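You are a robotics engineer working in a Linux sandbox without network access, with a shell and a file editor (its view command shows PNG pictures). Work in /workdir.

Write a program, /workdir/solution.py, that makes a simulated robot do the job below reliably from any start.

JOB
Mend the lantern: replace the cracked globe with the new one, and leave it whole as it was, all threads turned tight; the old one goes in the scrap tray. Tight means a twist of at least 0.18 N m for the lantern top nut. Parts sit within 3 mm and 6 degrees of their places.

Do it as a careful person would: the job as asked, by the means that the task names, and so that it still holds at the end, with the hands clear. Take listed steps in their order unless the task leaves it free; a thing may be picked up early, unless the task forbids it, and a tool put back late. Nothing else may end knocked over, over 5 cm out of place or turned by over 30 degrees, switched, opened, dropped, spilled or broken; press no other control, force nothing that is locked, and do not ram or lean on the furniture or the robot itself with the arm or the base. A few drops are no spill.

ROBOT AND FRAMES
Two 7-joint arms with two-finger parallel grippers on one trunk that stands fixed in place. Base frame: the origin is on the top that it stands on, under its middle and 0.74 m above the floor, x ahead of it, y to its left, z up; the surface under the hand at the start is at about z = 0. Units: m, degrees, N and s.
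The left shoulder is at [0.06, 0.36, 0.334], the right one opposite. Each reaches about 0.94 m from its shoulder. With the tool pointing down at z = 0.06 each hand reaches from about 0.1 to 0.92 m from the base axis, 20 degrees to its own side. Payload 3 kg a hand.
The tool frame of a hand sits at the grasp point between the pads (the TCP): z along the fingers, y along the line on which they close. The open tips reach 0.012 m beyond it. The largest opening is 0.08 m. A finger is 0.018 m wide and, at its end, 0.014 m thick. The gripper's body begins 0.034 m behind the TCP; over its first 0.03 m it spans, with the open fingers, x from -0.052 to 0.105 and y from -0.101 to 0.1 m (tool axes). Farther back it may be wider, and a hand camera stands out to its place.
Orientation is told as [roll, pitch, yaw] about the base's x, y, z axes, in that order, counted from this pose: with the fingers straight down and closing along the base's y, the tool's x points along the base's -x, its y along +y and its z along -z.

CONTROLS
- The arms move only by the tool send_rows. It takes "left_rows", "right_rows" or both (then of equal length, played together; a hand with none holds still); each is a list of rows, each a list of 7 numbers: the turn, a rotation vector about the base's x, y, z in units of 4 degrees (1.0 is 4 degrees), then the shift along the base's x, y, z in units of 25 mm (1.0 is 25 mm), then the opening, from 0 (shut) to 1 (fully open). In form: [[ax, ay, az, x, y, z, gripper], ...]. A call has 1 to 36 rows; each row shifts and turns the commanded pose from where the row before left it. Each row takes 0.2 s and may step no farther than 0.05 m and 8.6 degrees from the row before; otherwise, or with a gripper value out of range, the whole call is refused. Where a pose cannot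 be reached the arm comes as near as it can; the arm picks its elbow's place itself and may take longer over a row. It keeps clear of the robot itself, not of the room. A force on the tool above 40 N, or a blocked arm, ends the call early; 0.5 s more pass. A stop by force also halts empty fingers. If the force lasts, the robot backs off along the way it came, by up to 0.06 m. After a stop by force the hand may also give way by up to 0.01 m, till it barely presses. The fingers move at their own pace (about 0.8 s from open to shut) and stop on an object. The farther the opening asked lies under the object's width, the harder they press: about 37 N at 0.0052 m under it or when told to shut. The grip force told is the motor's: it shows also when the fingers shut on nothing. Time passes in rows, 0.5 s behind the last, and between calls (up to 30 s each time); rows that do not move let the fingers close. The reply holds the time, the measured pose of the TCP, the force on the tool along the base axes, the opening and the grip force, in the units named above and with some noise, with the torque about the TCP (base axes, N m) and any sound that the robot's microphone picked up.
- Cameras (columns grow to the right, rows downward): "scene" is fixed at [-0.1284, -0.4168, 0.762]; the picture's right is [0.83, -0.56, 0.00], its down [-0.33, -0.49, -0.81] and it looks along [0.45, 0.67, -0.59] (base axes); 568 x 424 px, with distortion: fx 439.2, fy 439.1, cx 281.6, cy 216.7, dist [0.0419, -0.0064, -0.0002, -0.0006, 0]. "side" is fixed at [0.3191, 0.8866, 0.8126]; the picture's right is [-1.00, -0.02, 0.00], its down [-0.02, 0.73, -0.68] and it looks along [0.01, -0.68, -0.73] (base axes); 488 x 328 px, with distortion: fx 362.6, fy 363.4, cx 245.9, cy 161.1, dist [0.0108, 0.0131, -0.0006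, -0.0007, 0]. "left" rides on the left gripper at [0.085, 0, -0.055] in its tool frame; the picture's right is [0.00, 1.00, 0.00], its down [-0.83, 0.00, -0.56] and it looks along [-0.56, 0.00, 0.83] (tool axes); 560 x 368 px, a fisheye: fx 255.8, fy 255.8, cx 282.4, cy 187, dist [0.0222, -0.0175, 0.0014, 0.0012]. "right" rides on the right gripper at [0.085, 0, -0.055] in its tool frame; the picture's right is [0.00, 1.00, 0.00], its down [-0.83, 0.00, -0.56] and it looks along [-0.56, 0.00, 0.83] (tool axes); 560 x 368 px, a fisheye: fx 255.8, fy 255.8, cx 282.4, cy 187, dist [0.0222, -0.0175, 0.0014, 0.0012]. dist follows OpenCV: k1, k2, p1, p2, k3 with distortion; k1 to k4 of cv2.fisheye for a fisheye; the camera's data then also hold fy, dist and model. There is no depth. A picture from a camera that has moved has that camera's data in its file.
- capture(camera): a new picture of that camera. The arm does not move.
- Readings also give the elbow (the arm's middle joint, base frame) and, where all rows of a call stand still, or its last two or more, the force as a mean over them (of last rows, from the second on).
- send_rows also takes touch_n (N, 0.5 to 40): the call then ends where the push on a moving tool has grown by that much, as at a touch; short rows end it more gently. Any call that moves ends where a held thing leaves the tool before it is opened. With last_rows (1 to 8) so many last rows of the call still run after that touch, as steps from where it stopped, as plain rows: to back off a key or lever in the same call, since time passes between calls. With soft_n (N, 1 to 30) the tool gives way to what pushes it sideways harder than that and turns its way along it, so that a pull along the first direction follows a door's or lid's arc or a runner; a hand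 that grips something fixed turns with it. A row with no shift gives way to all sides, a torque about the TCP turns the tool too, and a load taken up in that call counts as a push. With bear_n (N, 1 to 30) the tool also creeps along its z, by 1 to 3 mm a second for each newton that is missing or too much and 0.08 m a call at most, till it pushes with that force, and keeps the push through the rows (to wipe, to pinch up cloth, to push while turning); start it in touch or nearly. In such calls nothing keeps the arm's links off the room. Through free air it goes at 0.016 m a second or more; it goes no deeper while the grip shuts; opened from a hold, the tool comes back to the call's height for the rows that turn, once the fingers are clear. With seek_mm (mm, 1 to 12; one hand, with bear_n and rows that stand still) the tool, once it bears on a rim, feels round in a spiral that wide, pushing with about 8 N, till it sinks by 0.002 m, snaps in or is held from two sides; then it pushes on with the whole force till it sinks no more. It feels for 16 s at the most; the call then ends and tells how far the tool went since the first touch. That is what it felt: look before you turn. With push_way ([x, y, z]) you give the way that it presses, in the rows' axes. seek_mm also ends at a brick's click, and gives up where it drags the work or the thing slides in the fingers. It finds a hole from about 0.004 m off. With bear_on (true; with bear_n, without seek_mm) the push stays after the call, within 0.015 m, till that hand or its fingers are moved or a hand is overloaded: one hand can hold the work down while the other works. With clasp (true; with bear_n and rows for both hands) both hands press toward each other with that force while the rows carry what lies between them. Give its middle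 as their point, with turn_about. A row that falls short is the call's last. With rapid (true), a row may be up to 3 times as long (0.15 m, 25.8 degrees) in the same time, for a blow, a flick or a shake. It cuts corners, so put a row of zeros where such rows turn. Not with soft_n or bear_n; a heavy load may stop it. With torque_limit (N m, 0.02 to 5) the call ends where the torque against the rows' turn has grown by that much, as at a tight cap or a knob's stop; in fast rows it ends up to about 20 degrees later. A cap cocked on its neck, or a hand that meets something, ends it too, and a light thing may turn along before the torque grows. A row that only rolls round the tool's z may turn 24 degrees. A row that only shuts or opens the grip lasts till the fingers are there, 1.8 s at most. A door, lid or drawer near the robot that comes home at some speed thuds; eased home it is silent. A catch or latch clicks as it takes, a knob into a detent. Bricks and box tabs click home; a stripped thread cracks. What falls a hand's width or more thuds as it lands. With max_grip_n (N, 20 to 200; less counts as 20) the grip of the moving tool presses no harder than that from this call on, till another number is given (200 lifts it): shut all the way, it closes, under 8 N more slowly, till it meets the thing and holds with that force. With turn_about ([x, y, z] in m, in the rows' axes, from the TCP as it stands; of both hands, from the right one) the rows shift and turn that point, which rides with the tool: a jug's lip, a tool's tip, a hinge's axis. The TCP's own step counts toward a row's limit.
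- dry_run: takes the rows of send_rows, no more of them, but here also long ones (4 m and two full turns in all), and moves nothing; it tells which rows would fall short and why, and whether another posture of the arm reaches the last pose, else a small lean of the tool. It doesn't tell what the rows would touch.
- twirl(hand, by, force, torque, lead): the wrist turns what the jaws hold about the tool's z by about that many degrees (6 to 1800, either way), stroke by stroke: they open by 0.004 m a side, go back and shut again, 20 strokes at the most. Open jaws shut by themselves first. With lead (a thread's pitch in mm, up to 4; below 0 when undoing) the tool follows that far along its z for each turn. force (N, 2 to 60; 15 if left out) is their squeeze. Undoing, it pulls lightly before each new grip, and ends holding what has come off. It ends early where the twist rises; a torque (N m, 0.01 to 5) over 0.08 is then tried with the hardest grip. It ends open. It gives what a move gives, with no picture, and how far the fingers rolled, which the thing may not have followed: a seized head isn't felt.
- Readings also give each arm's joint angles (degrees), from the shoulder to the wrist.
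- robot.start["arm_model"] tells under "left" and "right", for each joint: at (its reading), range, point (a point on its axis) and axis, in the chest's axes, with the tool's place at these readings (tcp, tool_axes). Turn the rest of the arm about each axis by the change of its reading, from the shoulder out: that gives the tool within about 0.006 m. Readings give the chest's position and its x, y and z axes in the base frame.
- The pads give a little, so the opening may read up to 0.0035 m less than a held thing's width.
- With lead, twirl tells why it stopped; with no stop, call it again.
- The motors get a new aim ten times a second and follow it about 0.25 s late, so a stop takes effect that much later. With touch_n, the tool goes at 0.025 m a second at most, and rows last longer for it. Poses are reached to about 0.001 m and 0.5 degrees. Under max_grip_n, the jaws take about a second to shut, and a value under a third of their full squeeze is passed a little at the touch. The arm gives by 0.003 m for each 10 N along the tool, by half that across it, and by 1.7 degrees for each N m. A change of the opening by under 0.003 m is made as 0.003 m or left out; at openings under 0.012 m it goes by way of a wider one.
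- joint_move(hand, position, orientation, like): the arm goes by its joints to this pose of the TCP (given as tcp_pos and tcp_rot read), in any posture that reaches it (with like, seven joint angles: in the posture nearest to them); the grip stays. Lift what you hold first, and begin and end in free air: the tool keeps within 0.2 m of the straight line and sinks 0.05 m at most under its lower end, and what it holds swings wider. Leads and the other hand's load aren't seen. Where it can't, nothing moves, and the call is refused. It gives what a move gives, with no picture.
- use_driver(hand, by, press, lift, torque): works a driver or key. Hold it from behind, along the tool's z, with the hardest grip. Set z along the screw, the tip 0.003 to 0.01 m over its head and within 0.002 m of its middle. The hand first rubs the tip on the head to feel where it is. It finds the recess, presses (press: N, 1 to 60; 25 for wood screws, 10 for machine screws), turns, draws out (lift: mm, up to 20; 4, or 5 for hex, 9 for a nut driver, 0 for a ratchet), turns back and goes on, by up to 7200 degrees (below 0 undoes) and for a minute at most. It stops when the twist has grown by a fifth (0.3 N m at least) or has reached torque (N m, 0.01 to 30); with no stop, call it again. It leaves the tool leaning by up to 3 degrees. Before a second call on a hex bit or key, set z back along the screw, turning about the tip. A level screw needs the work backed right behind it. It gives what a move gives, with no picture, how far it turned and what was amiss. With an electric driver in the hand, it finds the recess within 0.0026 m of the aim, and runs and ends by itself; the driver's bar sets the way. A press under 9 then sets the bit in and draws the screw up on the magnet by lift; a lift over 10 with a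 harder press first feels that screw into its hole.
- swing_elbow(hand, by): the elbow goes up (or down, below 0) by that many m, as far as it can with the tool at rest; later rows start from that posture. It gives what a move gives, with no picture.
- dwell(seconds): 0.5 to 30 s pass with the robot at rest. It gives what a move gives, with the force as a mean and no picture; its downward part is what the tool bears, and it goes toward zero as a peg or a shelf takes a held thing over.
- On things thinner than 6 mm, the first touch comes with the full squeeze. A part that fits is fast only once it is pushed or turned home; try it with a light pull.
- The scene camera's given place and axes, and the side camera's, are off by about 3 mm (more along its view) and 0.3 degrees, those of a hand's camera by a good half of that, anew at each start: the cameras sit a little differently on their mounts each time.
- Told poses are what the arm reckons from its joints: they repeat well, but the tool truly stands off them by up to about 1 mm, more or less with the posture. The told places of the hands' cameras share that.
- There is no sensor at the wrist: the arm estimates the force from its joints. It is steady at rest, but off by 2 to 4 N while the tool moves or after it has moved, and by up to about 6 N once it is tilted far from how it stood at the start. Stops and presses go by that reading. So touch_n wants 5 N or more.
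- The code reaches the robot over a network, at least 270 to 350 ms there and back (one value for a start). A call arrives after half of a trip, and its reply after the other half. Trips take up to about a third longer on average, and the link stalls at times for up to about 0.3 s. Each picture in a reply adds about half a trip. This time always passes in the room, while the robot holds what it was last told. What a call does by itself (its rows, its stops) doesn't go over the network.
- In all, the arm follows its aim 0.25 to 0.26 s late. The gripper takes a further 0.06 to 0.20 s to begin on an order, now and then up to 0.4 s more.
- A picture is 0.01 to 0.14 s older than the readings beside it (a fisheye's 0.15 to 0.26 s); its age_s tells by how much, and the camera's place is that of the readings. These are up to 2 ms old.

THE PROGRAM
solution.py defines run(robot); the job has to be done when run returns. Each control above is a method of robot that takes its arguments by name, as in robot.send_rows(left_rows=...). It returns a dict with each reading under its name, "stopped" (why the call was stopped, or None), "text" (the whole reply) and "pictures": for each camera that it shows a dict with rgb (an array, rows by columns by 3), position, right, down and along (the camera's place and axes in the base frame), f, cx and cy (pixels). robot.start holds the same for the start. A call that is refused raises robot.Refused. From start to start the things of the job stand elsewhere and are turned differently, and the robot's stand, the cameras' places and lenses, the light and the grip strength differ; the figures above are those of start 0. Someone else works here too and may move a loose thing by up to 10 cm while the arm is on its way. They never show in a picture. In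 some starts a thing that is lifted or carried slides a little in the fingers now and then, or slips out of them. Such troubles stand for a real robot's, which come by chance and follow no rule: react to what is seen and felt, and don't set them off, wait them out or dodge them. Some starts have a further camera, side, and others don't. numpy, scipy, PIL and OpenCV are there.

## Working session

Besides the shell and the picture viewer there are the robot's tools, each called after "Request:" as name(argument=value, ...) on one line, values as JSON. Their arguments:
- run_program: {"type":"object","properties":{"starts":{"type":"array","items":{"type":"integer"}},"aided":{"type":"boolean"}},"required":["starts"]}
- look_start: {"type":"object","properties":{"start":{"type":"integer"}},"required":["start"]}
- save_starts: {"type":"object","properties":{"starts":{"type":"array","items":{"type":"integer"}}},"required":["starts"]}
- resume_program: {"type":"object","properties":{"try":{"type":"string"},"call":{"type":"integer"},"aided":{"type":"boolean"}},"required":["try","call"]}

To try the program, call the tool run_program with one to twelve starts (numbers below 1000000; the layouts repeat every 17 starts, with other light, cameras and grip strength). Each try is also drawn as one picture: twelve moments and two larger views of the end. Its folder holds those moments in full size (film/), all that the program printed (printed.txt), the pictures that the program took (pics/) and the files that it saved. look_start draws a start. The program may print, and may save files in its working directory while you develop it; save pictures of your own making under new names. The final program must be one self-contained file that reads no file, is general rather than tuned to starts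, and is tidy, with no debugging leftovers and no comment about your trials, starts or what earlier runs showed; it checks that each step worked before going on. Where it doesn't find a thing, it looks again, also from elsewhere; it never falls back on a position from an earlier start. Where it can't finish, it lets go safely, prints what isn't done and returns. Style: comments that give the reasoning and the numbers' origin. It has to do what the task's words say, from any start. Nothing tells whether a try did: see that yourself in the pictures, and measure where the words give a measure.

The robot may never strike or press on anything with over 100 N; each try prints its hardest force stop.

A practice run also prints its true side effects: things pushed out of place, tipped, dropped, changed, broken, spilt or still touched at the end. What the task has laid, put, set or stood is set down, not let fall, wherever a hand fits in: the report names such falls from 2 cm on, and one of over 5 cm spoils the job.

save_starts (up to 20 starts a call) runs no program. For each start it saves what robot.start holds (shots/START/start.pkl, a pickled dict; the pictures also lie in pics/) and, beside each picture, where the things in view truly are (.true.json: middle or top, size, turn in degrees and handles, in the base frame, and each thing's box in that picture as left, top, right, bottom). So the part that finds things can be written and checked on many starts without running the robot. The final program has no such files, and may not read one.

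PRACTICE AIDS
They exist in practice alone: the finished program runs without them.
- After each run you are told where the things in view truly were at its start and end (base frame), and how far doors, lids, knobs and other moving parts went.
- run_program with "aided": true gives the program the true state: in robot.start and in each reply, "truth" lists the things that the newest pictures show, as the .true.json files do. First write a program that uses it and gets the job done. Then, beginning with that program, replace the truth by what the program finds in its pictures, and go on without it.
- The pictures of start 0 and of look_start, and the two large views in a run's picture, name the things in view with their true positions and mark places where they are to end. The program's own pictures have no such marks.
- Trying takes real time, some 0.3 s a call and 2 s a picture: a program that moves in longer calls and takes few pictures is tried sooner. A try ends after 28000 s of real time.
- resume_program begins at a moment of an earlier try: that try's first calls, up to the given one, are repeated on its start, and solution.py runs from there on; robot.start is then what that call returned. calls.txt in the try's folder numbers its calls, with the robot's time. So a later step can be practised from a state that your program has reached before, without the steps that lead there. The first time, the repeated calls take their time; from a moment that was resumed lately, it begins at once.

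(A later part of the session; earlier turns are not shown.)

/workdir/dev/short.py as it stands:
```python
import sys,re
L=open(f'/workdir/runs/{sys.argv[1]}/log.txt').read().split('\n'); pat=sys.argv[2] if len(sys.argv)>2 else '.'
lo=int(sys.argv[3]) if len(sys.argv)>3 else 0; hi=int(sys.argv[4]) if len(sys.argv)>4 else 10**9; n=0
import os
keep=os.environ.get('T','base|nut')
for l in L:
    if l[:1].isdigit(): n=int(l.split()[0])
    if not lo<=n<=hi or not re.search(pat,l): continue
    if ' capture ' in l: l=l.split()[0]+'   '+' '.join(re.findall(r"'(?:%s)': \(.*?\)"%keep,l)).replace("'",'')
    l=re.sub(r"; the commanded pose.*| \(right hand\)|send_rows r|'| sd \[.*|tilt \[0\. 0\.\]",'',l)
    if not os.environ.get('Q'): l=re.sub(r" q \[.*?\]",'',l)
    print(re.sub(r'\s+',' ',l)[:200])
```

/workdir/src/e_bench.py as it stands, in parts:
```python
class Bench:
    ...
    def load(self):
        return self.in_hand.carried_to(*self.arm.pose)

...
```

View /workdir/start0/pics/000_scene.png

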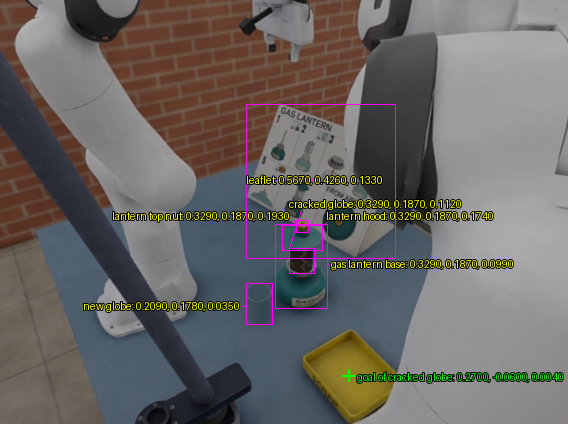

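```bash
cd /workdir && python3 dev/short.py 020_start3 'STEP|LOWER|NUT|stopped|force' | cut -c1-170 | head -120
```

```text
STEP survey left held None stack [] trouble None {}
STEP calibrate right held None stack [old globe, ring, hood, nut] trouble None {base: [380.5, 154.7, -0.5], old globe: [380.5, 154.7, 76.5], ring: [380.5, 154.7, 140.5], 
STEP take_nut_off right held None stack [old globe, ring, hood, nut] trouble None {base: [378.2, 154.8, -0.4], old globe: [378.2, 154.8, 76.6], ring: [378.2, 154.8, 140.6
 fit [NUT] dof 3 share 0.96 100 at [378.64 154.79 186.66] d [ 0.08 -0.06 0.16] 
NUT 0.16 true -0.5 yaw nut -60 hood -60 base -60 [0.378, 0.156]
 fit [NUT] dof 3 share 0.90 100 at [379.53 154.78 187.42] d [-0.12 -0.45 0.65] 
NUT 0.80 true 0.5 yaw nut -160 hood -59 base -59 [0.379, 0.157]
 fit [NUT] dof 3 share 0.92 101 at [379.89 154.79 187.88] d [ 0.12 -0.04 0.55] 
NUT 1.35 true 1.5 yaw nut 110 hood -59 base -58 [0.379, 0.157]
 fit [NUT] dof 3 share 0.91 101 at [380.16 154.48 188.74] d [0.04 0.04 0.8 ] 
NUT 2.15 true 2.5 yaw nut 22 hood -58 base -58 [0.379, 0.157]
 fit [NUT] dof 3 share 0.90 101 at [380.16 154.53 189.56] d [-0.07 -0.1 0.73] 
NUT 2.87 true 2.5 yaw nut -68 hood -58 base -58 [0.379, 0.157]
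 fit [NUT] dof 3 share 0.93 101 at [380.45 155.07 190.26] d [0.03 0.13 0.77] 
NUT 3.64 true 3.5 yaw nut -158 hood -58 base -58 [0.38, 0.157]
 fit [NUT] dof 3 share 0.94 102 at [380.68 154.89 190.85] d [0.04 0.1 0.6 ] 
NUT 4.24 true 4.5 yaw nut 110 hood -58 base -58 [0.38, 0.157]
 fit [NUT] dof 3 share 0.93 102 at [381. 154.84 191.57] d [-0.02 -0.09 0.81] 
NUT 5.05 true 5.5 yaw nut 22 hood -58 base -58 [0.38, 0.157]
 fit [NUT] dof 3 share 0.92 103 at [381.21 154.83 192.4 ] d [0.04 0.04 0.77] 
NUT 5.82 true 5.5 yaw nut -70 hood -58 base -58 [0.38, 0.157]
 fit [NUT] dof 3 share 0.92 102 at [381.3 154.86 192.69] d [0.14 0.06 0.09] 
NUT 5.91 true 5.5 yaw nut -160 hood -58 base -57 [0.38, 0.157]
 fit [NUT] dof 3 share 0.93 102 at [381.62 155.01 192.84] d [0.12 0. 0.09] 
NUT 6.00 true 5.5 yaw nut 109 hood -58 base -57 [0.38, 0.157]
 fit [NUT] dof 3 share 0.92 102 at [381.54 154.88 192.98] d [-0.04 0.14 0.15] 
NUT 6.15 true 5.5 yaw nut 109 hood -58 base -57 [0.38, 0.157]
241 t406.9 twirl r 0 {by: -360, force: 20, lead: -1.0} [0.3808, 0.1569, 0.2115] [-0.1, 0.0, -76.6] F [-1.1, -1.9, -1.8] Mz -0.05 w 0.0249 19.6 fingers rolled: -180.0 | st
 fit [NUT] dof 3 share 0.94 83 at [381.27 154.79 197.51] d [ 0.59 -2.11 -0.09] tilt [0.1 0.02]
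STEP put_aside right held nut stack [old globe, ring, hood] trouble None {base: [381.2, 155.1, -0.2], old globe: [381.2, 155.1, 76.8], ring: [381.2, 155.1, 140.8], hood: 
 fit [NUT] dof 3 share 0.95 84 at [521.43 14.29 29.44] d [ 0.3 -0.33 0.04] tilt [ 0.11 -0.3 ]
254 t424.7 18 {touch_n: 6} [0.5226, 0.0174, 0.0137] [-0.3, 0.0, -141.0] F [0.9, -1.0, 1.2] Mz -0.09 w 0.0243 30.8 stopped in row 18: the force on the tool changed by as m
LOWER nut -0.1 in_hand [-2.16 0.54 13.75]
 fit [NUT] dof 3 share 0.88 97 at [522.19 15.65 -0.24] d [ 0.98 -0.03 -0.24] tilt [ 0.19 -0.23]
STEP pick right held None stack [old globe, ring, hood] trouble None {base: [381.2, 155.1, -0.2], old globe: [381.2, 155.1, 76.8], ring: [381.2, 155.1, 140.8], hood: [381
STEP put_aside right held hood stack [old globe, ring] trouble None {base: [380.8, 155.3, -0.7], old globe: [380.8, 155.3, 76.3], ring: [380.8, 155.3, 140.3], tray: [272.
276 t454.1 18 {touch_n: 6} [0.5, -0.1243, 0.0256] [-0.1, -0.2, -152.0] F [-0.8, -0.2, 0.6] Mz 0.12 w 0.0303 32.0 stopped in row 17: the force on the tool changed by as mu
LOWER hood 0.4 in_hand [ 0.06 1.24 25.24]
STEP pick right held None stack [old globe, ring] trouble None {base: [380.8, 155.3, -0.7], old globe: [380.8, 155.3, 76.3], ring: [380.8, 155.3, 140.3], tray: [272.5, -6
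STEP put_aside right held ring stack [old globe] trouble None {base: [380.9, 154.9, -0.9], old globe: [380.9, 154.9, 76.1], tray: [272.5, -62.5, 0.0], new globe: [214.7, 
298 t485.1 18 {touch_n: 6} [0.2405, 0.1168, 0.0244] [0.1, 0.0, -110.9] F [-1.6, -2.4, 2.5] Mz -0.06 w 0.0429 32.3 stopped in row 18: the force on the tool changed by as m
LOWER ring 0.6 in_hand [-1.6 1.74 23.81]
STEP pick right held None stack [old globe] trouble None {base: [380.9, 154.9, -0.9], old globe: [380.9, 154.9, 76.1], tray: [272.5, -62.5, 0.0], new globe: [214.7, 274.9
STEP scrap right held old globe stack [] trouble None {base: [380.8, 155.1, 0.0], tray: [272.5, -62.5, 0.0], new globe: [214.7, 274.9, -2.2], nut: [522.2, 15.6, -0.2], ho
320 t522.4 27 {touch_n: 6} [0.2726, -0.061, 0.0634] [0.0, 45.0, 129.5] F [-2.2, -3.8, 3.0] Mz 0.19 w 0.0558 18.6 stopped in row 27: the force on the tool changed by as mu
LOWER old globe 1.2 in_hand [-40.66 0.58 41.61]
STEP pick right held None stack [] trouble None {base: [380.8, 155.1, 0.0], tray: [272.5, -62.5, 0.0], new globe: [214.7, 274.9, -2.2], nut: [522.2, 15.6, -0.2], hood: [5
STEP seat right held new globe stack [] trouble None {base: [380.8, 155.1, 0.0], tray: [272.5, -62.5, 0.0], nut: [522.2, 15.6, -0.2], hood: [500.8, -125.2, -0.3], ring: [
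347 t567.2 3 {touch_n: 6} [0.3818, 0.1562, 0.1345] [0.1, 45.0, 103.3] F [-2.0, -5.1, 0.6] Mz 0.07 w 0.0549 19.5 stopped in row 3: the force on the tool changed by as much
LOWER new globe 1.0 in_hand [-40.45 0.07 40.44]
STEP back_off right held None stack [new globe] trouble Unfinished(the new globe sits askew) {base: [381.4, 154.8, -0.1], tray: [272.5, -62.5, 0.0], nut: [522.2, 15.6, -0
STEP pick right held None stack [new globe] trouble None {base: [381.4, 154.8, -0.1], tray: [272.5, -62.5, 0.0], nut: [522.2, 15.6, -0.2], hood: [500.8, -125.2, -0.3], ri
STEP seat right held new globe stack [] trouble None {base: [381.3, 155.0, -0.1], tray: [272.5, -62.5, 0.0], nut: [522.2, 15.6, -0.2], hood: [500.8, -125.2, -0.3], ring: 
372 t612.5 36 {touch_n: 6} [0.3813, 0.1533, 0.1406] [-0.3, 41.9, 103.0] F [0.4, -4.4, 1.9] Mz -0.25 w 0.0549 19.2 stopped in row 35: the force on the tool changed by as m
LOWER new globe 5.3 in_hand [-39.51 0.02 43.59]
375 t616.1 8 {touch_n: 6} [0.3814, 0.155, 0.1422] [-0.3, 41.8, 103.0] F [-0.9, -3.6, -0.4] Mz -0.08 w 0.0549 19.3 stopped in row 4: the force on the tool changed by as mu
LOWER new globe 6.9 in_hand [-39.51 0.02 43.59]
378 t619.8 8 {touch_n: 6} [0.3832, 0.1546, 0.1429] [-0.3, 41.8, 103.0] F [-3.6, -4.0, -0.4] Mz 0.18 w 0.0549 19.6 stopped in row 5: the force on the tool changed by as mu
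LOWER new globe 7.6 in_hand [-39.51 0.02 43.59]
381 t623.7 9 {touch_n: 6} [0.3824, 0.1562, 0.143] [-0.6, 41.8, 102.8] F [-0.7, -4.0, -0.5] Mz -0.09 w 0.0549 19.0 stopped in row 5: the force on the tool changed by as mu
LOWER new globe 7.7 in_hand [-39.51 0.02 43.59]
384 t627.4 9 {touch_n: 6} [0.3798, 0.1557, 0.1432] [-0.6, 41.8, 102.8] F [-2.3, -3.1, 1.2] Mz 0.06 w 0.0549 19.1 stopped in row 5: the force on the tool changed by as muc
LOWER new globe 7.9 in_hand [-39.51 0.02 43.59]
387 t631.2 9 {touch_n: 6} [0.3793, 0.1547, 0.1431] [-0.5, 41.8, 102.8] F [-2.7, -2.9, 1.4] Mz 0.09 w 0.0549 18.7 stopped in row 5: the force on the tool changed by as muc
LOWER new globe 7.8 in_hand [-39.51 0.02 43.59]
390 t635.3 9 {touch_n: 6} [0.3805, 0.1521, 0.1405] [-0.7, 41.9, 102.7] F [-0.9, -6.2, -0.2] Mz 0.14 w 0.0549 19.4 stopped in row 6: the force on the tool changed by as mu
LOWER new globe 5.2 in_hand [-39.51 0.02 43.59]
393 t639.4 7 {touch_n: 6} [0.3818, 0.1527, 0.1373] [-0.2, 41.9, 103.1] F [-2.0, -2.6, 2.4] Mz -0.05 w 0.0549 19.3 stopped in row 6: the force on the tool changed by as mu
LOWER new globe 2.0 in_hand [-39.51 0.02 43.59]
STEP pick right held None stack [new globe] trouble None {base: [381.3, 154.8, -0.4], tray: [272.5, -62.5, 0.0], nut: [522.2, 15.6, -0.2], hood: [500.8, -125.2, -0.3], ri
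STEP back_off right held None stack [new globe] trouble Unfinished(the fingers missed the ring) {base: [381.3, 154.8, -0.4], tray: [272.5, -62.5, 0.0], nut: [522.2, 15.6,
STEP pick right held None stack [new globe] trouble None {base: [381.3, 154.8, -0.4], tray: [272.5, -62.5, 0.0], nut: [522.2, 15.6, -0.2], hood: [500.8, -125.2, -0.3], ri
STEP back_off right held None stack [new globe] trouble Unfinished(the ring is not where it was) {base: [381.3, 154.8, -0.4], tray: [272.5, -62.5, 0.0], nut: [522.2, 15.6
STEP search right held None stack [new globe] trouble None {base: [381.3, 154.8, -0.4], tray: [272.5, -62.5, 0.0], nut: [522.2, 15.6, -0.2], hood: [500.8, -125.2, -0.3], 
STEP pick right held None stack [new globe] trouble None {base: [381.3, 154.8, -0.4], tray: [272.5, -62.5, 0.0], nut: [522.2, 15.6, -0.2], hood: [500.8, -125.2, -0.3], ri
STEP seat right held ring stack [new globe] trouble None {base: [381.3, 154.8, -0.4], tray: [272.5, -62.5, 0.0], nut: [522.2, 15.6, -0.2], hood: [500.8, -125.2, -0.3], ol
446 t708.2 6 {touch_n: 6} [0.3804, 0.1552, 0.1653] [-0.2, -0.2, -122.2] F [-1.8, -1.4, 2.6] Mz 0.01 w 0.0429 32.2 stopped in row 6: the force on the tool changed by as mu
LOWER ring 0.1 in_hand [ 0.16 0.85 24.56]
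STEP pick right held None stack [new globe, ring] trouble None {base: [381.0, 154.9, -0.8], tray: [272.5, -62.5, 0.0], nut: [522.2, 15.6, -0.2], hood: [500.8, -125.2, -0.
STEP seat right held hood stack [new globe, ring] trouble None {base: [381.0, 154.9, -0.8], tray: [272.5, -62.5, 0.0], nut: [522.2, 15.6, -0.2], old globe: [273.1, -61.4,
468 t740.6 32 {touch_n: 6} [0.3805, 0.1567, 0.1877] [0.2, 0.3, -122.0] F [-0.3, -3.9, 1.2] Mz 0.0 w 0.03 31.7 stopped in row 32: the force on the tool changed by as much 
LOWER hood 0.2 in_hand [-0.98 1.77 25.83]
STEP pick right held None stack [new globe, ring, hood] trouble None {base: [380.8, 155.0, -0.6], tray: [272.5, -62.5, 0.0], nut: [522.2, 15.6, -0.2], old globe: [273.1, 
 fit [NUT] dof 3 share 0.86 98 at [522.14 15.15 -0.26] d [-0.05 -0.5 -0.02] tilt [ 0.19 -0.23]
 fit [NUT] dof 3 share 0.93 84 at [522.3 14.3 0.27] d [ 0.42 -1.17 0.53] tilt [ 0.19 -0.23]
STEP seat right held nut stack [new globe, ring, hood] trouble None {base: [380.8, 155.0, -0.6], tray: [272.5, -62.5, 0.0], old globe: [273.1, -61.4, 3.8], new globe: [38
 fit [NUT] dof 3 share 0.91 82 at [380.56 154.69 222.21] d [-0.34 0.14 -0.06] tilt [-0.17 0.11]
490 t769.2 18 {touch_n: 6} [0.3808, 0.1555, 0.2065] [0.2, 0.0, -122.1] F [-0.4, -2.1, 0.8] Mz 0.07 w 0.0243 31.7 stopped in row 18: the force on the tool changed by as mu
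LOWER nut 0.6 in_hand [-0.31 0.81 13.59]
 fit [NUT] dof 3 share 0.88 98 at [381.67 155.24 192.86] d [-0.36 0.24 0.15] tilt [-0.17 0.11]
STEP tighten right held None stack [new globe, ring, hood, nut] trouble None {base: [381.5, 155.4, -0.3], tray: [272.5, -62.5, 0.0], old globe: [273.1, -61.4, 3.8], new g
 fit [NUT] dof 3 share 0.89 102 at [381.93 154.66 192.8 ] d [0.02 0.1 0.17] tilt [-0.17 0.11]
NUT 6.32 true 5.5 yaw nut -120 hood -52 base -57 [0.381, 0.157]
 fit [NUT] dof 3 share 0.84 102 at [381.81 154.68 192.21] d [-0.11 0.11 -1.13] tilt [-0.17 0.11]
NUT 5.19 true 5.5 yaw nut -31 hood -52 base -58 [0.381, 0.157]
 fit [NUT] dof 3 share 0.96 101 at [382.01 154.98 191.29] d [-0.05 0.12 -0.76] tilt [-0.17 0.11]
NUT 4.43 true 4.5 yaw nut 59 hood -53 base -58 [0.381, 0.157]
 fit [NUT] dof 3 share 0.94 101 at [382.35 154.93 190.59] d [-0.09 -0.03 -0.94] tilt [-0.17 0.11]
NUT 3.49 true 3.5 yaw nut 148 hood -53 base -58 [0.382, 0.157]
 fit [NUT] dof 3 share 0.87 101 at [382.3 154.86 189.71] d [-0.07 -0.03 -0.85] tilt [-0.17 0.11]
NUT 2.64 true 2.5 yaw nut -121 hood -53 base -58 [0.382, 0.157]
 fit [NUT] dof 3 share 0.91 101 at [382.72 154.91 188.87] d [-0.01 -0.05 -0.65] tilt [-0.17 0.11]
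NUT 1.99 true 2.5 yaw nut -32 hood -53 base -58 [0.382, 0.157]
 fit [NUT] dof 3 share 0.90 101 at [383.12 155.28 188.4 ] d [-0.04 0.12 -0.95] tilt [-0.17 0.11]
NUT 1.04 true 1.5 yaw nut 67 hood -53 base -58 [0.383, 0.157]
 fit [NUT] dof 3 share 0.91 100 at [383.62 155.29 187.56] d [-0.1 0.15 -0.78] tilt [-0.17 0.11]
NUT 0.26 true 0.5 yaw nut 154 hood -53 base -59 [0.383, 0.157]
 fit [NUT] dof 3 share 0.84 75 at [384.42 155.32 186.43] d [ 0.01 -0.01 -0.77] tilt [-0.17 0.11]
NUT -0.52 true -0.5 yaw nut -107 hood -54 base -59 [0.384, 0.157]
 fit [NUT] dof 3 share 0.91 99 at [385.67 155.41 186.93] d [0.41 0.32 1.82] tilt [-0.17 0.11]
NUT 1.31 true -0.5 yaw nut -138 hood -55 base -60 [0.385, 0.157]
STEP back_off right held None stack [new globe, ring, hood, nut] trouble Unfinished(the nut does not run down to its seat) {base: [385.5, 154.8, -1.4], tray: [272.5, -62.
STEP take_nut_off right held None stack [new globe, ring, hood, nut] trouble None {base: [385.5, 154.8, -1.4], tray: [272.5, -62.5, 0.0], old globe: [273.1, -61.4, 3.8], 
 fit [NUT] dof 3 share 0.95 76 at [385.53 155.23 187.06] d [ 0.19 -0.19 -1.58] tilt [-0.17 0.11]
NUT -0.28 true -0.5 yaw nut -138 hood -55 base -60 [0.385, 0.157]
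775 t1160.5 34 [0.3858, 0.1561, 0.2055] [0.2, 0.0, -13.5] F [-1.1, 0.1, 0.8] Mz -0.04 w 0.024 31.9 stopped in row 4: the force on the tool passed its limit at 40 N (the r
STEP back_off right held None stack [new globe, ring, hood, nut] trouble Unfinished(the hand was stopped: stopped in row 4: the force on the tool passed its limit at 40 N
STEP take_nut_off right held None stack [new globe, ring, hood, nut] trouble None {base: [385.2, 154.8, 0.3], tray: [272.5, -62.5, 0.0], old globe: [273.1, -61.4, 3.8], n
 fit [NUT] dof 3 share 0.95 75 at [385.84 155.03 186.31] d [ 0.23 0.13 -0.15] tilt [-0.17 0.11]
NUT -0.43 true -0.5 yaw nut -124 hood -55 base -60 [0.385, 0.157]
```

```bash
cd /workdir && python3 dev/short.py 020_start3 '.' 60 125 | cut -c1-200; cat dev/armmodel.py; cat dev/e14.py
```

```text
60 base: (378, 156, 99, -60, 0) nut: (378, 156, 193, -60, 0)
61 dry every row is in reach
62 t64.3 1 [0.3802, 0.1546, 0.2496] [0.2, -0.1, -121.8] F [-1.0, -2.8, -1.4] Mz -0.13 w 0.0801 0.0 
63 dry every row is in reach
64 t67.2 9 [0.3806, 0.155, 0.2497] [0.1, 29.9, -161.8] F [-2.6, -0.6, 1.1] Mz 0.11 w 0.0801 0.1 
65 base: (378, 156, 99, -60, 0) nut: (378, 156, 193, -60, 0)
 fit [BASE, RING, HOOD] dof 3 share 0.83 2480 at [378.24 154.83 -0.36] d [-2.24 0.13 0.12] 
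STEP take_nut_off right held None stack [old globe, ring, hood, nut] trouble None {base: [378.2, 154.8, -0.4], old globe: [378.2, 154.8, 76.6], ring: [378.2, 154.8, 140.6], hood: [378.2, 154.8, 161.6]
66 dry every row is in reach
67 dry every row is in reach
68 t73.3 18 [0.379, 0.1551, 0.2496] [-0.1, 13.7, 72.6] F [-2.9, -2.4, -1.3] Mz 0.02 w 0.042 0.0 
69 dry every row is in reach
70 t77.5 15 [0.3775, 0.1547, 0.2491] [0.1, -0.1, -31.7] F [-0.4, -1.0, 0.2] Mz 0.05 w 0.042 0.1 
71 dry every row is in reach
72 t78.8 1 [0.3772, 0.1548, 0.2469] [0.1, -0.1, -31.7] F [-0.7, -1.2, 0.8] Mz 0.03 w 0.042 0.0 
73 base: (378, 156, 99, -60, 0) nut: (378, 156, 193, -60, 0)
 fit [BASE, RING, HOOD] dof 3 share 0.85 388 at [378.55 154.85 -0.5 ] d [ 0.32 0.02 -0.5 ] 
 fit [NUT] dof 3 share 0.96 100 at [378.64 154.79 186.66] d [ 0.08 -0.06 0.16] 
NUT 0.16 true -0.5 yaw nut -60 hood -60 base -60 [0.378, 0.156]
74 t80.4 1 [0.3785, 0.1552, 0.2472] [0.1, -0.1, -31.7] F [-1.6, -1.8, 1.0] Mz -0.03 w 0.042 0.0 
75 t83.0 9 {touch_n: 8} [0.3778, 0.1551, 0.2049] [0.1, -0.1, -31.7] F [-1.1, -2.3, 0.6] Mz 0.12 w 0.042 0.0 
76 t84.9 1 {max_grip_n: 200} [0.3783, 0.1552, 0.2058] [0.1, -0.1, -31.7] F [0.1, -0.4, -0.2] Mz 0.11 w 0.0243 32.4 
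77 t86.3 3 [0.3784, 0.1554, 0.2057] [0.3, -0.1, -31.6] F [-2.4, -5.8, 15.0] Mz 0.15 w 0.0243 32.5 
78 t93.9 34 [0.3788, 0.1566, 0.2062] [-0.1, 0.3, -121.7] F [0.5, -2.4, 15.9] Mz 0.0 w 0.024 32.1 
79 t95.3 3 [0.3785, 0.1562, 0.2065] [-0.1, 0.1, -121.7] F [1.4, 0.4, 1.5] Mz -0.01 w 0.024 32.0 
80 t96.7 1 [0.378, 0.1547, 0.2053] [-0.1, 0.1, -121.7] F [-0.4, -2.9, 0.3] Mz 0.02 w 0.042 0.0 
81 t98.5 5 [0.3776, 0.155, 0.2458] [-0.1, 0.1, -121.7] F [-2.7, -4.3, -2.8] Mz -0.06 w 0.042 0.0 
82 dry every row is in reach
83 t100.5 swing_elbow r 0 {by: 0.2} [0.3777, 0.155, 0.2455] [-0.1, 0.1, -121.7] F [-1.1, -4.0, -1.3] Mz 0.02 w 0.042 0.0 right hand out of reach, approached as far as the arm can: row 1
84 dry every row is in reach
85 t105.2 18 [0.3785, 0.1548, 0.247] [-0.1, -0.4, 95.4] F [-1.5, -2.6, -2.4] Mz -0.03 w 0.042 0.0 
86 dry every row is in reach
87 t109.6 16 [0.3787, 0.1549, 0.2465] [0.1, -0.1, -31.8] F [-1.0, -2.8, 0.3] Mz -0.1 w 0.042 0.1 
88 base: (379, 157, 99, -59, 0) nut: (379, 157, 194, -160, 0)
 fit [BASE, RING, HOOD] dof 3 share 0.80 387 at [379.57 155.29 -0.39] d [ 1.01 0.44 -0.39] 
 fit [NUT] dof 3 share 0.90 100 at [379.53 154.78 187.42] d [-0.12 -0.45 0.65] 
NUT 0.80 true 0.5 yaw nut -160 hood -59 base -59 [0.379, 0.157]
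89 t111.3 1 [0.3796, 0.1554, 0.2467] [0.1, -0.1, -31.5] F [-1.7, -2.4, -0.1] Mz -0.08 w 0.042 0.1 
90 t113.9 9 {touch_n: 8} [0.3796, 0.1551, 0.2057] [0.1, -0.1, -31.5] F [-3.2, -2.5, 3.0] Mz -0.02 w 0.042 0.1 
91 t115.3 1 {max_grip_n: 200} [0.3797, 0.1553, 0.206] [0.1, -0.1, -31.5] F [-2.7, -1.6, 2.8] Mz 0.04 w 0.0249 31.9 
92 t116.8 3 [0.3797, 0.1554, 0.206] [0.1, -0.1, -31.5] F [-7.0, -8.3, 18.8] Mz 0.02 w 0.0249 32.3 
93 t124.6 34 [0.3787, 0.1557, 0.207] [0.0, 0.1, -121.7] F [-7.2, -7.4, 21.1] Mz -0.04 w 0.0249 32.0 
94 t126.0 3 [0.3786, 0.1553, 0.2069] [-0.1, 0.0, -121.6] F [-3.7, -1.0, 2.3] Mz -0.02 w 0.0249 32.0 
95 t127.2 1 [0.3795, 0.1552, 0.2063] [-0.1, -0.1, -121.7] F [-0.5, -2.3, 0.2] Mz 0.02 w 0.042 0.1 
96 t128.9 5 [0.3792, 0.1555, 0.2467] [-0.1, 0.0, -121.7] F [-1.1, -0.5, 0.2] Mz -0.03 w 0.042 0.1 
97 dry every row is in reach
98 dry every row is in reach
99 t134.0 18 [0.3792, 0.1551, 0.2466] [0.0, 0.0, 95.3] F [-0.2, -0.4, -0.9] Mz 0.0 w 0.042 0.1 
100 dry every row is in reach
101 t138.5 16 [0.3795, 0.1553, 0.2464] [0.1, -0.1, -31.6] F [0.7, -1.2, 2.4] Mz -0.03 w 0.042 0.1 
102 base: (379, 157, 99, -58, 0) nut: (379, 157, 195, 110, 0)
 fit [BASE, RING, HOOD] dof 3 share 0.80 382 at [379.81 155.34 -0.47] d [ 0.24 0.05 -0.47] 
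 fit [NUT] dof 3 share 0.92 101 at [379.89 154.79 187.88] d [ 0.12 -0.04 0.55] 
NUT 1.35 true 1.5 yaw nut 110 hood -59 base -58 [0.379, 0.157]
103 t140.0 1 [0.3796, 0.1553, 0.2465] [0.1, -0.1, -31.7] F [0.8, -1.2, 2.0] Mz 0.0 w 0.042 0.0 
104 t142.7 9 {touch_n: 8} [0.3799, 0.1555, 0.2058] [0.1, -0.1, -31.7] F [-2.0, -3.3, 2.3] Mz -0.1 w 0.042 0.0 
105 t144.1 1 {max_grip_n: 200} [0.3799, 0.1554, 0.206] [0.1, -0.1, -31.7] F [-2.3, -3.1, 2.3] Mz -0.11 w 0.0243 32.0 
106 t145.5 3 [0.38, 0.1556, 0.206] [0.3, -0.1, -31.8] F [-5.7, -8.9, 18.1] Mz -0.12 w 0.0243 32.3 
107 t153.1 34 [0.3789, 0.1559, 0.2055] [0.0, 0.4, -121.7] F [-6.1, -8.4, 17.4] Mz 0.0 w 0.0243 31.9 
108 t154.5 3 [0.3792, 0.1556, 0.2056] [-0.1, 0.3, -121.7] F [-4.8, -3.6, 2.7] Mz 0.08 w 0.0243 32.6 
109 t156.6 1 [0.3787, 0.1554, 0.2054] [0.0, 0.3, -121.7] F [-0.9, -3.4, -0.6] Mz 0.1 w 0.0423 0.1 
110 t158.5 5 [0.3797, 0.1552, 0.2447] [-0.2, -0.1, -121.7] F [-2.1, -1.7, -1.0] Mz -0.04 w 0.0423 0.1 
111 dry every row is in reach
112 t159.8 1 [0.3799, 0.1553, 0.246] [-0.2, -0.1, -121.7] F [-3.1, -1.2, -0.6] Mz -0.06 w 0.0423 0.1 
113 t161.3 swing_elbow r 0 {by: 0.2} [0.3798, 0.1555, 0.2461] [-0.2, -0.1, -121.7] F [-2.9, -1.3, 0.4] Mz -0.04 w 0.0423 0.0 right hand out of reach, approached as far as the arm can: row 1
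114 dry every row is in reach
115 t166.1 18 [0.3796, 0.1546, 0.2471] [0.3, -0.2, 95.3] F [-1.4, -2.7, 0.8] Mz 0.05 w 0.0423 0.0 
116 dry every row is in reach
117 t170.4 16 [0.3802, 0.1554, 0.2465] [0.2, 0.1, -31.9] F [-2.9, -2.1, -0.3] Mz -0.11 w 0.0423 0.1 
118 base: (379, 157, 99, -58, 0) nut: (379, 157, 196, 22, 0)
 fit [BASE, RING, HOOD] dof 3 share 0.83 380 at [380.04 154.99 -0.4 ] d [ 0.23 -0.35 -0.4 ] 
 fit [NUT] dof 3 share 0.91 101 at [380.16 154.48 188.74] d [0.04 0.04 0.8 ] 
NUT 2.15 true 2.5 yaw nut 22 hood -58 base -58 [0.379, 0.157]
119 t171.9 1 [0.3804, 0.1553, 0.2465] [0.2, 0.1, -31.6] F [-3.0, -2.1, -0.4] Mz -0.12 w 0.0423 0.0 
120 t174.3 8 {touch_n: 8} [0.3801, 0.155, 0.2071] [0.2, 0.1, -31.7] F [-2.6, -3.4, 2.5] Mz -0.01 w 0.0423 0.1 
121 t175.7 1 {max_grip_n: 200} [0.3802, 0.1554, 0.2075] [0.1, 0.1, -31.6] F [-1.6, -1.3, 2.6] Mz -0.02 w 0.0249 31.6 
122 t177.1 3 [0.3802, 0.1554, 0.2075] [0.2, 0.1, -31.6] F [-3.4, -6.1, 17.9] Mz 0.01 w 0.0249 31.9 
123 t184.7 34 [0.3791, 0.1558, 0.2086] [0.1, 0.3, -122.0] F [-7.6, -8.1, 20.4] Mz 0.01 w 0.0249 31.8 
124 t186.1 3 [0.3789, 0.1553, 0.2085] [0.0, 0.3, -121.4] F [-4.5, -0.3, 2.1] Mz -0.05 w 0.0249 32.2 
125 t187.9 1 [0.3788, 0.1553, 0.2083] [0.1, 0.3, -121.5] F [-1.7, -1.3, -1.4] Mz -0.07 w 0.042 0.1 
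ARM={'left': {'at': [-17.55, -20.87, -0.11, 121.26, -0.05, 79.58, -17.62], 'range': [[-164.0, 164.0], [-99.0, 99.0], [-164.0, 164.0], [6.0, 174.0], [-164.0, 164.0], [-33.0, 179.0], [-209.0, 119.0]], 'point': [[0.06, 0.36, 0.0], [0.06, 0.36, 0.0], [-0.0473, 0.3261, 0.2953], [0.0261, 0.3494, 0.3247], [0.4002, 0.4685, 0.3366], [0.4002, 0.4685, 0.3366], [0.4841, 0.4952, 0.2296]], 'axis': [[0.0, 0.0, -1.0], [-0.3015, 0.9535, 0.0], [0.3397, 0.1074, -0.9344], [-0.3032, 0.9529, -0.0007], [-0.9373, -0.2981, 0.1803], [-0.3031, 0.953, 0.0002], [-0.0005, -0.0004, 1.0]], 'slides': [False, False, False, False, False, False, False], 'tcp': [0.4842, 0.4952, 0.1296], 'tool_axes': [[-1.0, -0.0003, -0.0005], [-0.0004, 1.0, 0.0003], [0.0005, 0.0004, -1.0]]}, 'right': {'at': [38.84, 4.05, 5.03, 100.43, -0.41, 75.61, 43.93], 'range': [[-164.0, 164.0], [-99.0, 99.0], [-164.0, 164.0], [6.0, 174.0], [-164.0, 164.0], [-33.0, 179.0], [-209.0, 119.0]], 'point': [[0.06, -0.36, 0.0], [0.06, -0.36, 0.0], [0.0774, -0.346, 0.3152], [0.1367, -0.289, 0.3094], [0.4196, -0.017, 0.2934], [0.4196, -0.017, 0.2934], [0.4829, 0.0439, 0.1863]], 'axis': [[0.0, 0.0, 1.0], [-0.6271, 0.7789, 0.0], [0.055, 0.0443, 0.9975], [-0.6928, 0.7211, 0.0062], [0.6971, 0.672, -0.2498], [-0.6941, 0.7198, -0.0007], [-0.0004, -0.0014, -1.0]], 'slides': [False, False, False, False, False, False, False], 'tcp': [0.4829, 0.0438, 0.0863], 'tool_axes': [[-1.0, -0.0005, 0.0004], [-0.0005, 1.0, -0.0014], [-0.0004, -0.0014, -1.0]]}}
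def run(robot):
    def body(r):
        st=dict(r.start); st['arm_model']=ARM; a=Arm(r,st,'right')
        def rep(tag):
            T=r.truth; n=T.get('lantern top nut'); b=T.get('gas lantern base')
            if n and b: r.log('R',tag,'tcp',a.tcp*1e3,'F',a.reading('force'),'Mz',a.reading('moment')[2],'w',a.opening,'nut',n['centre'],n['yaw'],n['tilt'],'base',b['centre'],b['yaw'],b['tilt'],'rel',(n['yaw']-b['yaw'])%360)
        a.grip(0,200); a.look(); rep('grip'); p=a.aim[0].copy()
        for z in (1,2,3,4,5,6,0):
            a.move(p+z*MM*UP,step=0.002); a.call('dwell',seconds=1.0); rep('lift %d'%z)
        a.look(); rep('end')
    traced(robot,body)
```

```bash
cd /workdir && python3 dev/short.py 020_start3 '.' 735 800 | cut -c1-230 | grep -v dry; for s in 0 3 5 14; do echo S$s; grep -E "send_rows r 3[0-9] " runs/020_start$s/log.txt | grep -v touch_n | awk '{for(i=1;i<=NF;i++) if($i=="F") printf "%s%s%s ", $(i+1),$(i+2),$(i+3)}'; echo; done
```

```text
736 t1111.0 18 [0.3836, 0.1555, 0.2473] [0.1, 0.3, 112.7] F [-1.1, -2.6, -0.8] Mz -0.03 w 0.0423 0.0 
738 t1115.4 16 [0.3836, 0.1554, 0.2474] [0.3, 0.1, -122.0] F [-0.5, -3.0, 0.8] Mz 0.1 w 0.0423 0.1 
739 base: (384, 157, 99, -59, 0) nut: (384, 157, 193, -107, 0)
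 fit [BASE, RING, HOOD] dof 3 share 0.82 383 at [384.71 154.98 -0.06] d [ 0.79 0.04 -0.06] 
 fit [NUT] dof 3 share 0.84 75 at [384.42 155.32 186.43] d [ 0.01 -0.01 -0.77] tilt [-0.17 0.11]
NUT -0.52 true -0.5 yaw nut -107 hood -54 base -59 [0.384, 0.157]
740 t1117.0 1 [0.385, 0.1552, 0.2473] [0.3, 0.2, -121.9] F [0.2, -3.7, 0.2] Mz 0.16 w 0.0423 0.1 
741 t1119.6 9 {touch_n: 8} [0.3844, 0.1555, 0.205] [0.3, 0.2, -121.9] F [-0.6, -3.2, 0.0] Mz 0.13 w 0.0423 0.0 
742 t1120.8 1 {max_grip_n: 32} [0.3839, 0.1557, 0.205] [0.4, 0.2, -121.8] F [-2.5, -1.6, -0.6] Mz 0.09 w 0.0252 31.7 
743 t1122.2 3 [0.384, 0.1558, 0.205] [0.3, 0.4, -121.8] F [-5.6, -6.3, 14.7] Mz 0.13 w 0.0252 32.0 
744 t1123.2 1 [0.384, 0.156, 0.2049] [-0.1, 0.5, -128.6] F [-5.7, -3.8, 14.0] Mz 0.05 w 0.0252 32.2 
745 t1124.2 1 [0.384, 0.1562, 0.2047] [0.0, 0.5, -135.5] F [-6.6, -5.6, 15.1] Mz 0.08 w 0.0252 32.3 
746 t1125.2 1 [0.3844, 0.1566, 0.2035] [-0.1, 0.1, -142.4] F [-5.4, -2.6, 12.9] Mz 0.1 w 0.0252 32.1 
747 t1126.2 1 [0.3844, 0.157, 0.2023] [0.0, 0.2, -149.9] F [-6.5, -0.1, 14.6] Mz 0.05 w 0.0249 31.9 
748 t1127.3 1 [0.3846, 0.157, 0.2015] [0.0, 0.2, -156.7] F [-4.3, -1.3, 13.7] Mz -0.05 w 0.0243 31.8 
749 t1128.3 1 [0.3846, 0.1569, 0.2013] [-0.3, 0.2, -163.3] F [-4.9, -1.4, 15.9] Mz 0.27 w 0.0243 32.0 
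750 t1129.3 1 [0.3848, 0.1569, 0.2011] [-0.3, 0.3, -170.1] F [-5.7, -1.0, 16.2] Mz 0.35 w 0.0243 32.4 
751 t1130.3 1 [0.3851, 0.1569, 0.2007] [-0.2, 0.0, -176.8] F [-5.4, -2.1, 16.2] Mz 0.24 w 0.0243 31.6 
752 t1131.4 1 [0.3852, 0.1567, 0.1995] [0.0, 0.1, 176.0] F [-3.5, -2.0, 13.1] Mz 0.41 w 0.0252 32.0 
753 t1132.8 3 [0.3853, 0.1559, 0.1998] [-0.2, 0.1, 175.4] F [0.6, 1.8, 0.3] Mz 0.13 w 0.0249 32.0 
754 t1134.0 1 [0.3847, 0.1553, 0.1998] [-0.2, 0.1, 175.4] F [0.0, -0.9, 0.0] Mz 0.16 w 0.042 0.1 
755 t1135.8 5 [0.3845, 0.1552, 0.2398] [-0.2, 0.1, 175.4] F [-0.8, -3.2, -1.1] Mz -0.07 w 0.042 0.0 
757 t1137.1 1 [0.3843, 0.1551, 0.2468] [-0.2, 0.1, 175.4] F [-1.5, -1.9, -0.7] Mz -0.02 w 0.042 0.1 
759 t1140.3 10 [0.3846, 0.1552, 0.2469] [0.3, -0.1, 102.6] F [-0.6, -3.1, -1.0] Mz 0.06 w 0.042 0.1 
760 base: (385, 157, 99, -60, 0) nut: (385, 157, 193, -138, 0)
 fit [BASE, RING, HOOD] dof 3 share 0.70 392 at [385.54 154.75 -1.37] d [ 0.83 -0.23 -1.37] 
 fit [NUT] dof 3 share 0.91 99 at [385.67 155.41 186.93] d [0.41 0.32 1.82] tilt [-0.17 0.11]
NUT 1.31 true -0.5 yaw nut -138 hood -55 base -60 [0.385, 0.157]
STEP back_off right held None stack [new globe, ring, hood, nut] trouble Unfinished(the nut does not run down to its seat) {base: [385.5, 154.8, -1.4], tray: [272.5, -62.5, 0.0], old globe: [273.1, -6
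761 t1141.8 1 [0.3846, 0.1552, 0.2468] [0.3, 0.0, 102.9] F [-0.8, -3.1, -1.1] Mz 0.05 w 0.042 0.0 
762 t1143.0 1 [0.3846, 0.1552, 0.2468] [0.3, 0.0, 102.9] F [-0.7, -3.1, -1.0] Mz 0.06 w 0.0579 0.0 
763 t1144.4 3 [0.3844, 0.1552, 0.2772] [0.3, -0.1, 102.9] F [-0.6, -2.1, -1.4] Mz 0.01 w 0.0579 0.1 
STEP take_nut_off right held None stack [new globe, ring, hood, nut] trouble None {base: [385.5, 154.8, -1.4], tray: [272.5, -62.5, 0.0], old globe: [273.1, -61.4, 3.8], new globe: [385.8, 157.0, 75.9
766 t1149.3 17 [0.3864, 0.1555, 0.2773] [0.1, -0.2, -32.4] F [-1.9, -1.4, 2.2] Mz -0.05 w 0.042 0.0 
767 t1150.7 swing_elbow r 0 {by: 0.2} [0.3864, 0.1554, 0.2772] [0.1, -0.1, -32.2] F [-1.4, -1.8, -0.6] Mz -0.02 w 0.042 0.1 right hand out of reach, approached as far as the arm can: row 1
769 t1152.0 1 [0.386, 0.1541, 0.2453] [-0.3, 0.1, -32.7] F [-1.9, -3.2, 1.4] Mz -0.1 w 0.042 0.1 
770 base: (385, 157, 99, -60, 0) nut: (385, 157, 193, -138, 0)
 fit [BASE, RING, HOOD] dof 3 share 0.73 385 at [385.21 154.76 0.33] d [-0.33 0.01 0.33] 
 fit [NUT] dof 3 share 0.95 76 at [385.53 155.23 187.06] d [ 0.19 -0.19 -1.58] tilt [-0.17 0.11]
NUT -0.28 true -0.5 yaw nut -138 hood -55 base -60 [0.385, 0.157]
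771 t1153.5 1 [0.3854, 0.1551, 0.2456] [-0.3, 0.1, -32.7] F [-1.7, -3.6, 0.7] Mz -0.08 w 0.042 0.0 
772 t1156.1 9 {touch_n: 8} [0.3852, 0.1545, 0.2061] [-0.3, 0.1, -32.7] F [-2.3, -2.0, 2.3] Mz 0.06 w 0.042 0.0 
773 t1157.5 1 {max_grip_n: 200} [0.3854, 0.1549, 0.2063] [-0.3, 0.1, -32.7] F [-0.6, 0.1, 1.8] Mz 0.08 w 0.024 31.8 
774 t1158.9 3 [0.3859, 0.1557, 0.2059] [-0.1, 0.2, -32.5] F [-3.6, -2.0, 16.4] Mz 0.14 w 0.024 32.1 
775 t1160.5 34 [0.3858, 0.1561, 0.2055] [0.2, 0.0, -13.5] F [-1.1, 0.1, 0.8] Mz -0.04 w 0.024 31.9 stopped in row 4: the force on the tool passed its limit at 40 N (the readings are from after the sto
STEP back_off right held None stack [new globe, ring, hood, nut] trouble Unfinished(the hand was stopped: stopped in row 4: the force on the tool passed its limit at 40 N (the readings are from after 
776 t1161.5 1 [0.3858, 0.1561, 0.2055] [0.1, 0.0, -13.5] F [-1.6, -1.2, 1.4] Mz -0.07 w 0.024 32.4 
777 t1162.7 1 [0.3858, 0.1561, 0.2054] [0.1, 0.0, -13.5] F [-1.2, -1.9, 1.0] Mz -0.02 w 0.0402 0.1 
778 t1164.2 3 [0.3853, 0.1564, 0.2361] [0.1, 0.0, -13.5] F [-2.1, -3.0, -1.0] Mz -0.15 w 0.0402 0.1 
STEP take_nut_off right held None stack [new globe, ring, hood, nut] trouble None {base: [385.2, 154.8, 0.3], tray: [272.5, -62.5, 0.0], old globe: [273.1, -61.4, 3.8], new globe: [385.4, 157.0, 77.6]
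780 t1166.0 1 [0.3856, 0.1566, 0.2477] [0.1, 0.0, -13.5] F [-0.8, -3.3, -0.7] Mz -0.04 w 0.0432 0.0 
782 t1167.8 3 [0.3858, 0.1548, 0.2472] [0.1, 0.0, -32.3] F [-0.8, -2.0, -0.8] Mz -0.11 w 0.0432 0.1 
783 base: (385, 157, 99, -60, 0) nut: (385, 157, 193, -124, 0)
 fit [BASE, RING, HOOD] dof 3 share 0.76 385 at [385.29 154.42 -0.26] d [ 0.08 -0.34 -0.26] 
 fit [NUT] dof 3 share 0.95 75 at [385.84 155.03 186.31] d [ 0.23 0.13 -0.15] tilt [-0.17 0.11]
NUT -0.43 true -0.5 yaw nut -124 hood -55 base -60 [0.385, 0.157]
784 t1169.3 1 [0.3859, 0.1548, 0.2471] [0.1, 0.0, -32.1] F [-0.8, -1.9, -0.6] Mz -0.1 w 0.0432 0.1 
785 t1171.9 9 {touch_n: 8} [0.3851, 0.1547, 0.2046] [0.1, 0.0, -32.1] F [-0.9, -1.6, 1.2] Mz 0.03 w 0.0432 0.0 
786 t1173.1 1 {max_grip_n: 200} [0.3854, 0.1552, 0.2051] [0.1, 0.0, -32.1] F [-0.3, 0.2, 0.4] Mz 0.0 w 0.0252 32.3 
787 t1174.5 3 [0.3857, 0.1559, 0.2046] [0.4, 0.1, -32.1] F [-2.9, -2.6, 16.5] Mz 0.07 w 0.0252 32.3 
788 t1182.1 34 [0.3845, 0.1554, 0.2028] [0.0, 0.3, -122.3] F [-4.4, -6.0, 11.1] Mz 0.06 w 0.0243 32.0 
789 t1183.3 2 [0.3842, 0.1549, 0.2027] [0.1, 0.3, -122.3] F [-2.1, -2.4, -0.7] Mz 0.11 w 0.0243 32.0 
790 t1184.7 1 [0.3855, 0.1544, 0.2026] [-0.1, -0.2, -122.3] F [-1.2, -2.8, -1.6] Mz 0.03 w 0.0423 0.0 
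791 t1186.5 5 [0.3858, 0.1543, 0.2422] [-0.1, -0.2, -122.3] F [-2.1, -2.7, -1.1] Mz -0.11 w 0.0423 0.0 
793 t1187.8 1 [0.3859, 0.1542, 0.2465] [-0.1, -0.1, -122.3] F [-2.7, -3.0, -1.2] Mz -0.02 w 0.0423 0.0 
795 t1192.5 18 [0.3855, 0.1544, 0.2462] [0.0, -0.1, 94.7] F [-1.9, -2.0, 0.9] Mz -0.05 w 0.0423 0.1 
797 t1196.8 16 [0.3855, 0.1541, 0.2464] [0.1, -0.1, -32.2] F [-1.9, -2.9, -0.2] Mz 0.05 w 0.0423 0.2 
798 base: (385, 157, 99, -60, 0) nut: (385, 157, 194, 129, 0)
 fit [BASE, RING, HOOD] dof 3 share 0.62 385 at [384.66 154.31 -0.65] d [-0.63 -0.11 -0.65] 
 fit [BASE, RING, HOOD] dof 3 share 0.62 385 at [384.67 154.31 -0.65] d [-5.62 -0.11 -0.65] 
 fit [BASE, RING, HOOD] dof 3 share 0.62 385 at [384.66 154.31 -0.65] d [-0.63 -5.11 -0.65] 
 fit [BASE, RING, HOOD] dof 3 share 0.62 385 at [384.66 154.31 -0.65] d [ 4.37 -0.11 -0.65] 
 fit [BASE, RING, HOOD] dof 3 share 0.62 385 at [384.67 154.31 -0.65] d [-0.62 4.88 -0.65] 
 fit [NUT] dof 3 share 0.93 101 at [385.56 155.08 187.53] d [0.34 0.16 1.61] tilt [-0.17 0.11]
NUT 1.18 true 0.5 yaw nut 129 hood -55 base -60 [0.385, 0.157]
799 t1198.5 1 [0.384, 0.1548, 0.2463] [0.1, -0.1, -31.9] F [-2.1, -2.5, -1.2] Mz 0.07 w 0.0423 0.0 
800 t1201.2 9 {touch_n: 8} [0.3845, 0.1544, 0.2061] [0.1, -0.1, -32.0] F [-2.1, -3.3, 1.6] Mz -0.04 w 0.0423 0.0 
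S0
[-2.6,-0.8,16.4] [-6.8,-4.1,16.8] [-3.3,-5.8,18.1] [-3.9,-2.1,17.3] [-3.1,-2.3,15.4] [-3.2,-5.8,17.3] [-2.1,-3.2,14.0] [-4.5,-5.3,16.2] [-4.3,-2.8,13.7] [-2.9,-7.4,15.7] 
S3
[0.5,-2.4,15.9] [-7.2,-7.4,21.1] [-6.1,-8.4,17.4] [-7.6,-8.1,20.4] [-7.5,-7.2,14.0] [-5.6,-5.9,20.0] [-5.5,-5.9,15.0] [-8.2,-6.4,17.1] [-8.7,-8.1,19.2] [-6.0,-8.4,18.1] [-4.3,-5.0,13.9] [-5.1,-2.7,14.7] [-2.5,-5.3,14.8] [-5.2,-2.8,12.2] [-3.6,-2.8,14.2] [-1.1,0.1,0.8] [-4.4,-6.0,11.1] [-3.3,-5.9,14.6] [-7.1,-7.2,16.1] [-5.5,-8.4,18.6] [-4.7,-4.9,15.1] [-5.7,-8.2,16.2] [-4.8,-6.2,14.2] [-5.2,-8.4,20.0] [-2.1,-4.6,14.0] [-1.2,-4.9,13.1] [-1.0,-5.6,12.9] [-3.2,-4.0,13.9] [-3.9,-3.7,15.7] [-2.7,-3.4,10.6] [-3.2,-5.5,12.0] [-4.2,-1.4,11.0] [-5.3,-4.4,15.5] [-3.1,-5.0,12.6] 
S5
[-0.3,-3.9,12.2] [-3.2,-4.8,15.6] [-2.6,-7.8,15.6] [-3.1,-6.1,15.4] [-2.7,-5.0,14.5] [-3.2,-6.4,14.2] [-3.6,-6.9,14.8] [-2.1,-5.1,15.9] [-1.6,-5.1,14.9] [-0.8,-4.3,15.2] [-3.8,-2.5,13.8] [0.0,0.6,12.0] [-2.1,-1.7,12.9] [-3.4,-3.1,6.5] [-1.0,-2.2,12.3] [-1.6,0.1,5.9] [2.1,0.1,12.9] [-1.7,-0.4,7.5] 
S14
[2.1,-6.6,22.3] [-1.4,-9.5,24.8] [0.6,-8.9,20.9] [-1.4,-10.0,22.0] [-2.5,-8.3,17.1] [-1.5,-6.8,18.0] [-2.1,-10.1,23.2] [-2.0,-7.6,14.8] [-3.3,-6.5,14.7] [-1.9,-8.9,14.0] [-7.2,-3.4,16.2] [-4.7,-5.2,15.1] [-5.7,-3.8,14.7] [-4.8,-4.1,14.4] [-6.8,-6.1,15.8] [-6.2,-5.4,13.5] [-5.0,-6.1,14.7] 
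```

```bash
cd /workdir && python3 - <<'E'
import json,glob
for s in range(17):
    d=json.load(open(glob.glob(f'shots/{s}/pics/*scene*.true.json')[0]))
    T={}
    for f in glob.glob(f'shots/{s}/pics/*.true.json'):
        d=json.load(open(f)); th=d['things'] if isinstance(d,dict) and 'things' in d else d
        for t in th:
            if 'centre' in t: T[t['name']]=t
    print(s,{k.split()[-1]:[round(x,3) for x in v['centre'][:2]] for k,v in T.items() if k in('gas lantern base','new globe','scrap tray','leaflet','potted parsley')}, [k for k in T if k not in ('gas lantern base','new globe','scrap tray','leaflet','potted parsley','cracked globe','vent ring','lantern hood','lantern top nut')])
E
```

```text
0 {'base': [0.329, 0.187], 'globe': [0.209, 0.178], 'leaflet': [0.567, 0.426]} []
1 {'base': [0.278, 0.079], 'globe': [0.123, 0.197], 'leaflet': [0.607, 0.33]} []
2 {'base': [0.207, 0.118], 'globe': [0.336, 0.104], 'leaflet': [0.596, 0.244]} []
3 {'base': [0.378, 0.156], 'globe': [0.213, 0.275], 'leaflet': [0.595, 0.45]} []
4 {'base': [0.275, 0.11], 'globe': [0.218, 0.18], 'leaflet': [0.562, 0.245]} []
5 {'base': [0.548, 0.17], 'globe': [0.406, 0.009], 'tray': [0.38, 0.31]} []
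6 {'base': [0.197, 0.097], 'globe': [0.283, 0.17], 'leaflet': [0.61, 0.366], 'tray': [0.32, -0.11]} []
7 {'base': [0.3, 0.071], 'globe': [0.272, 0.202], 'leaflet': [0.529, 0.247]} []
8 {'base': [0.269, 0.07], 'globe': [0.436, 0.154], 'leaflet': [0.63, 0.301], 'tray': [0.32, -0.21], 'parsley': [0.68, -0.527]} []
9 {'base': [0.273, 0.08], 'globe': [0.383, 0.065], 'leaflet': [0.62, 0.203]} []
10 {'base': [0.309, 0.141], 'globe': [0.245, 0.342], 'leaflet': [0.611, 0.326], 'parsley': [0.63, -0.377]} []
11 {'base': [0.376, 0.183], 'globe': [0.415, 0.283], 'leaflet': [0.623, 0.268]} []
12 {'base': [0.193, 0.136], 'globe': [0.486, 0.175], 'leaflet': [0.605, 0.242]} []
13 {'base': [0.202, 0.092], 'globe': [0.295, 0.15], 'leaflet': [0.561, 0.239]} []
14 {'base': [0.236, 0.13], 'globe': [0.267, 0.216], 'leaflet': [0.516, 0.277]} []
15 {'base': [0.268, 0.079], 'globe': [0.382, 0.15], 'leaflet': [0.651, 0.211]} []
16 {'base': [0.319, 0.116], 'globe': [0.41, 0.208], 'leaflet': [0.666, 0.193]} []
```

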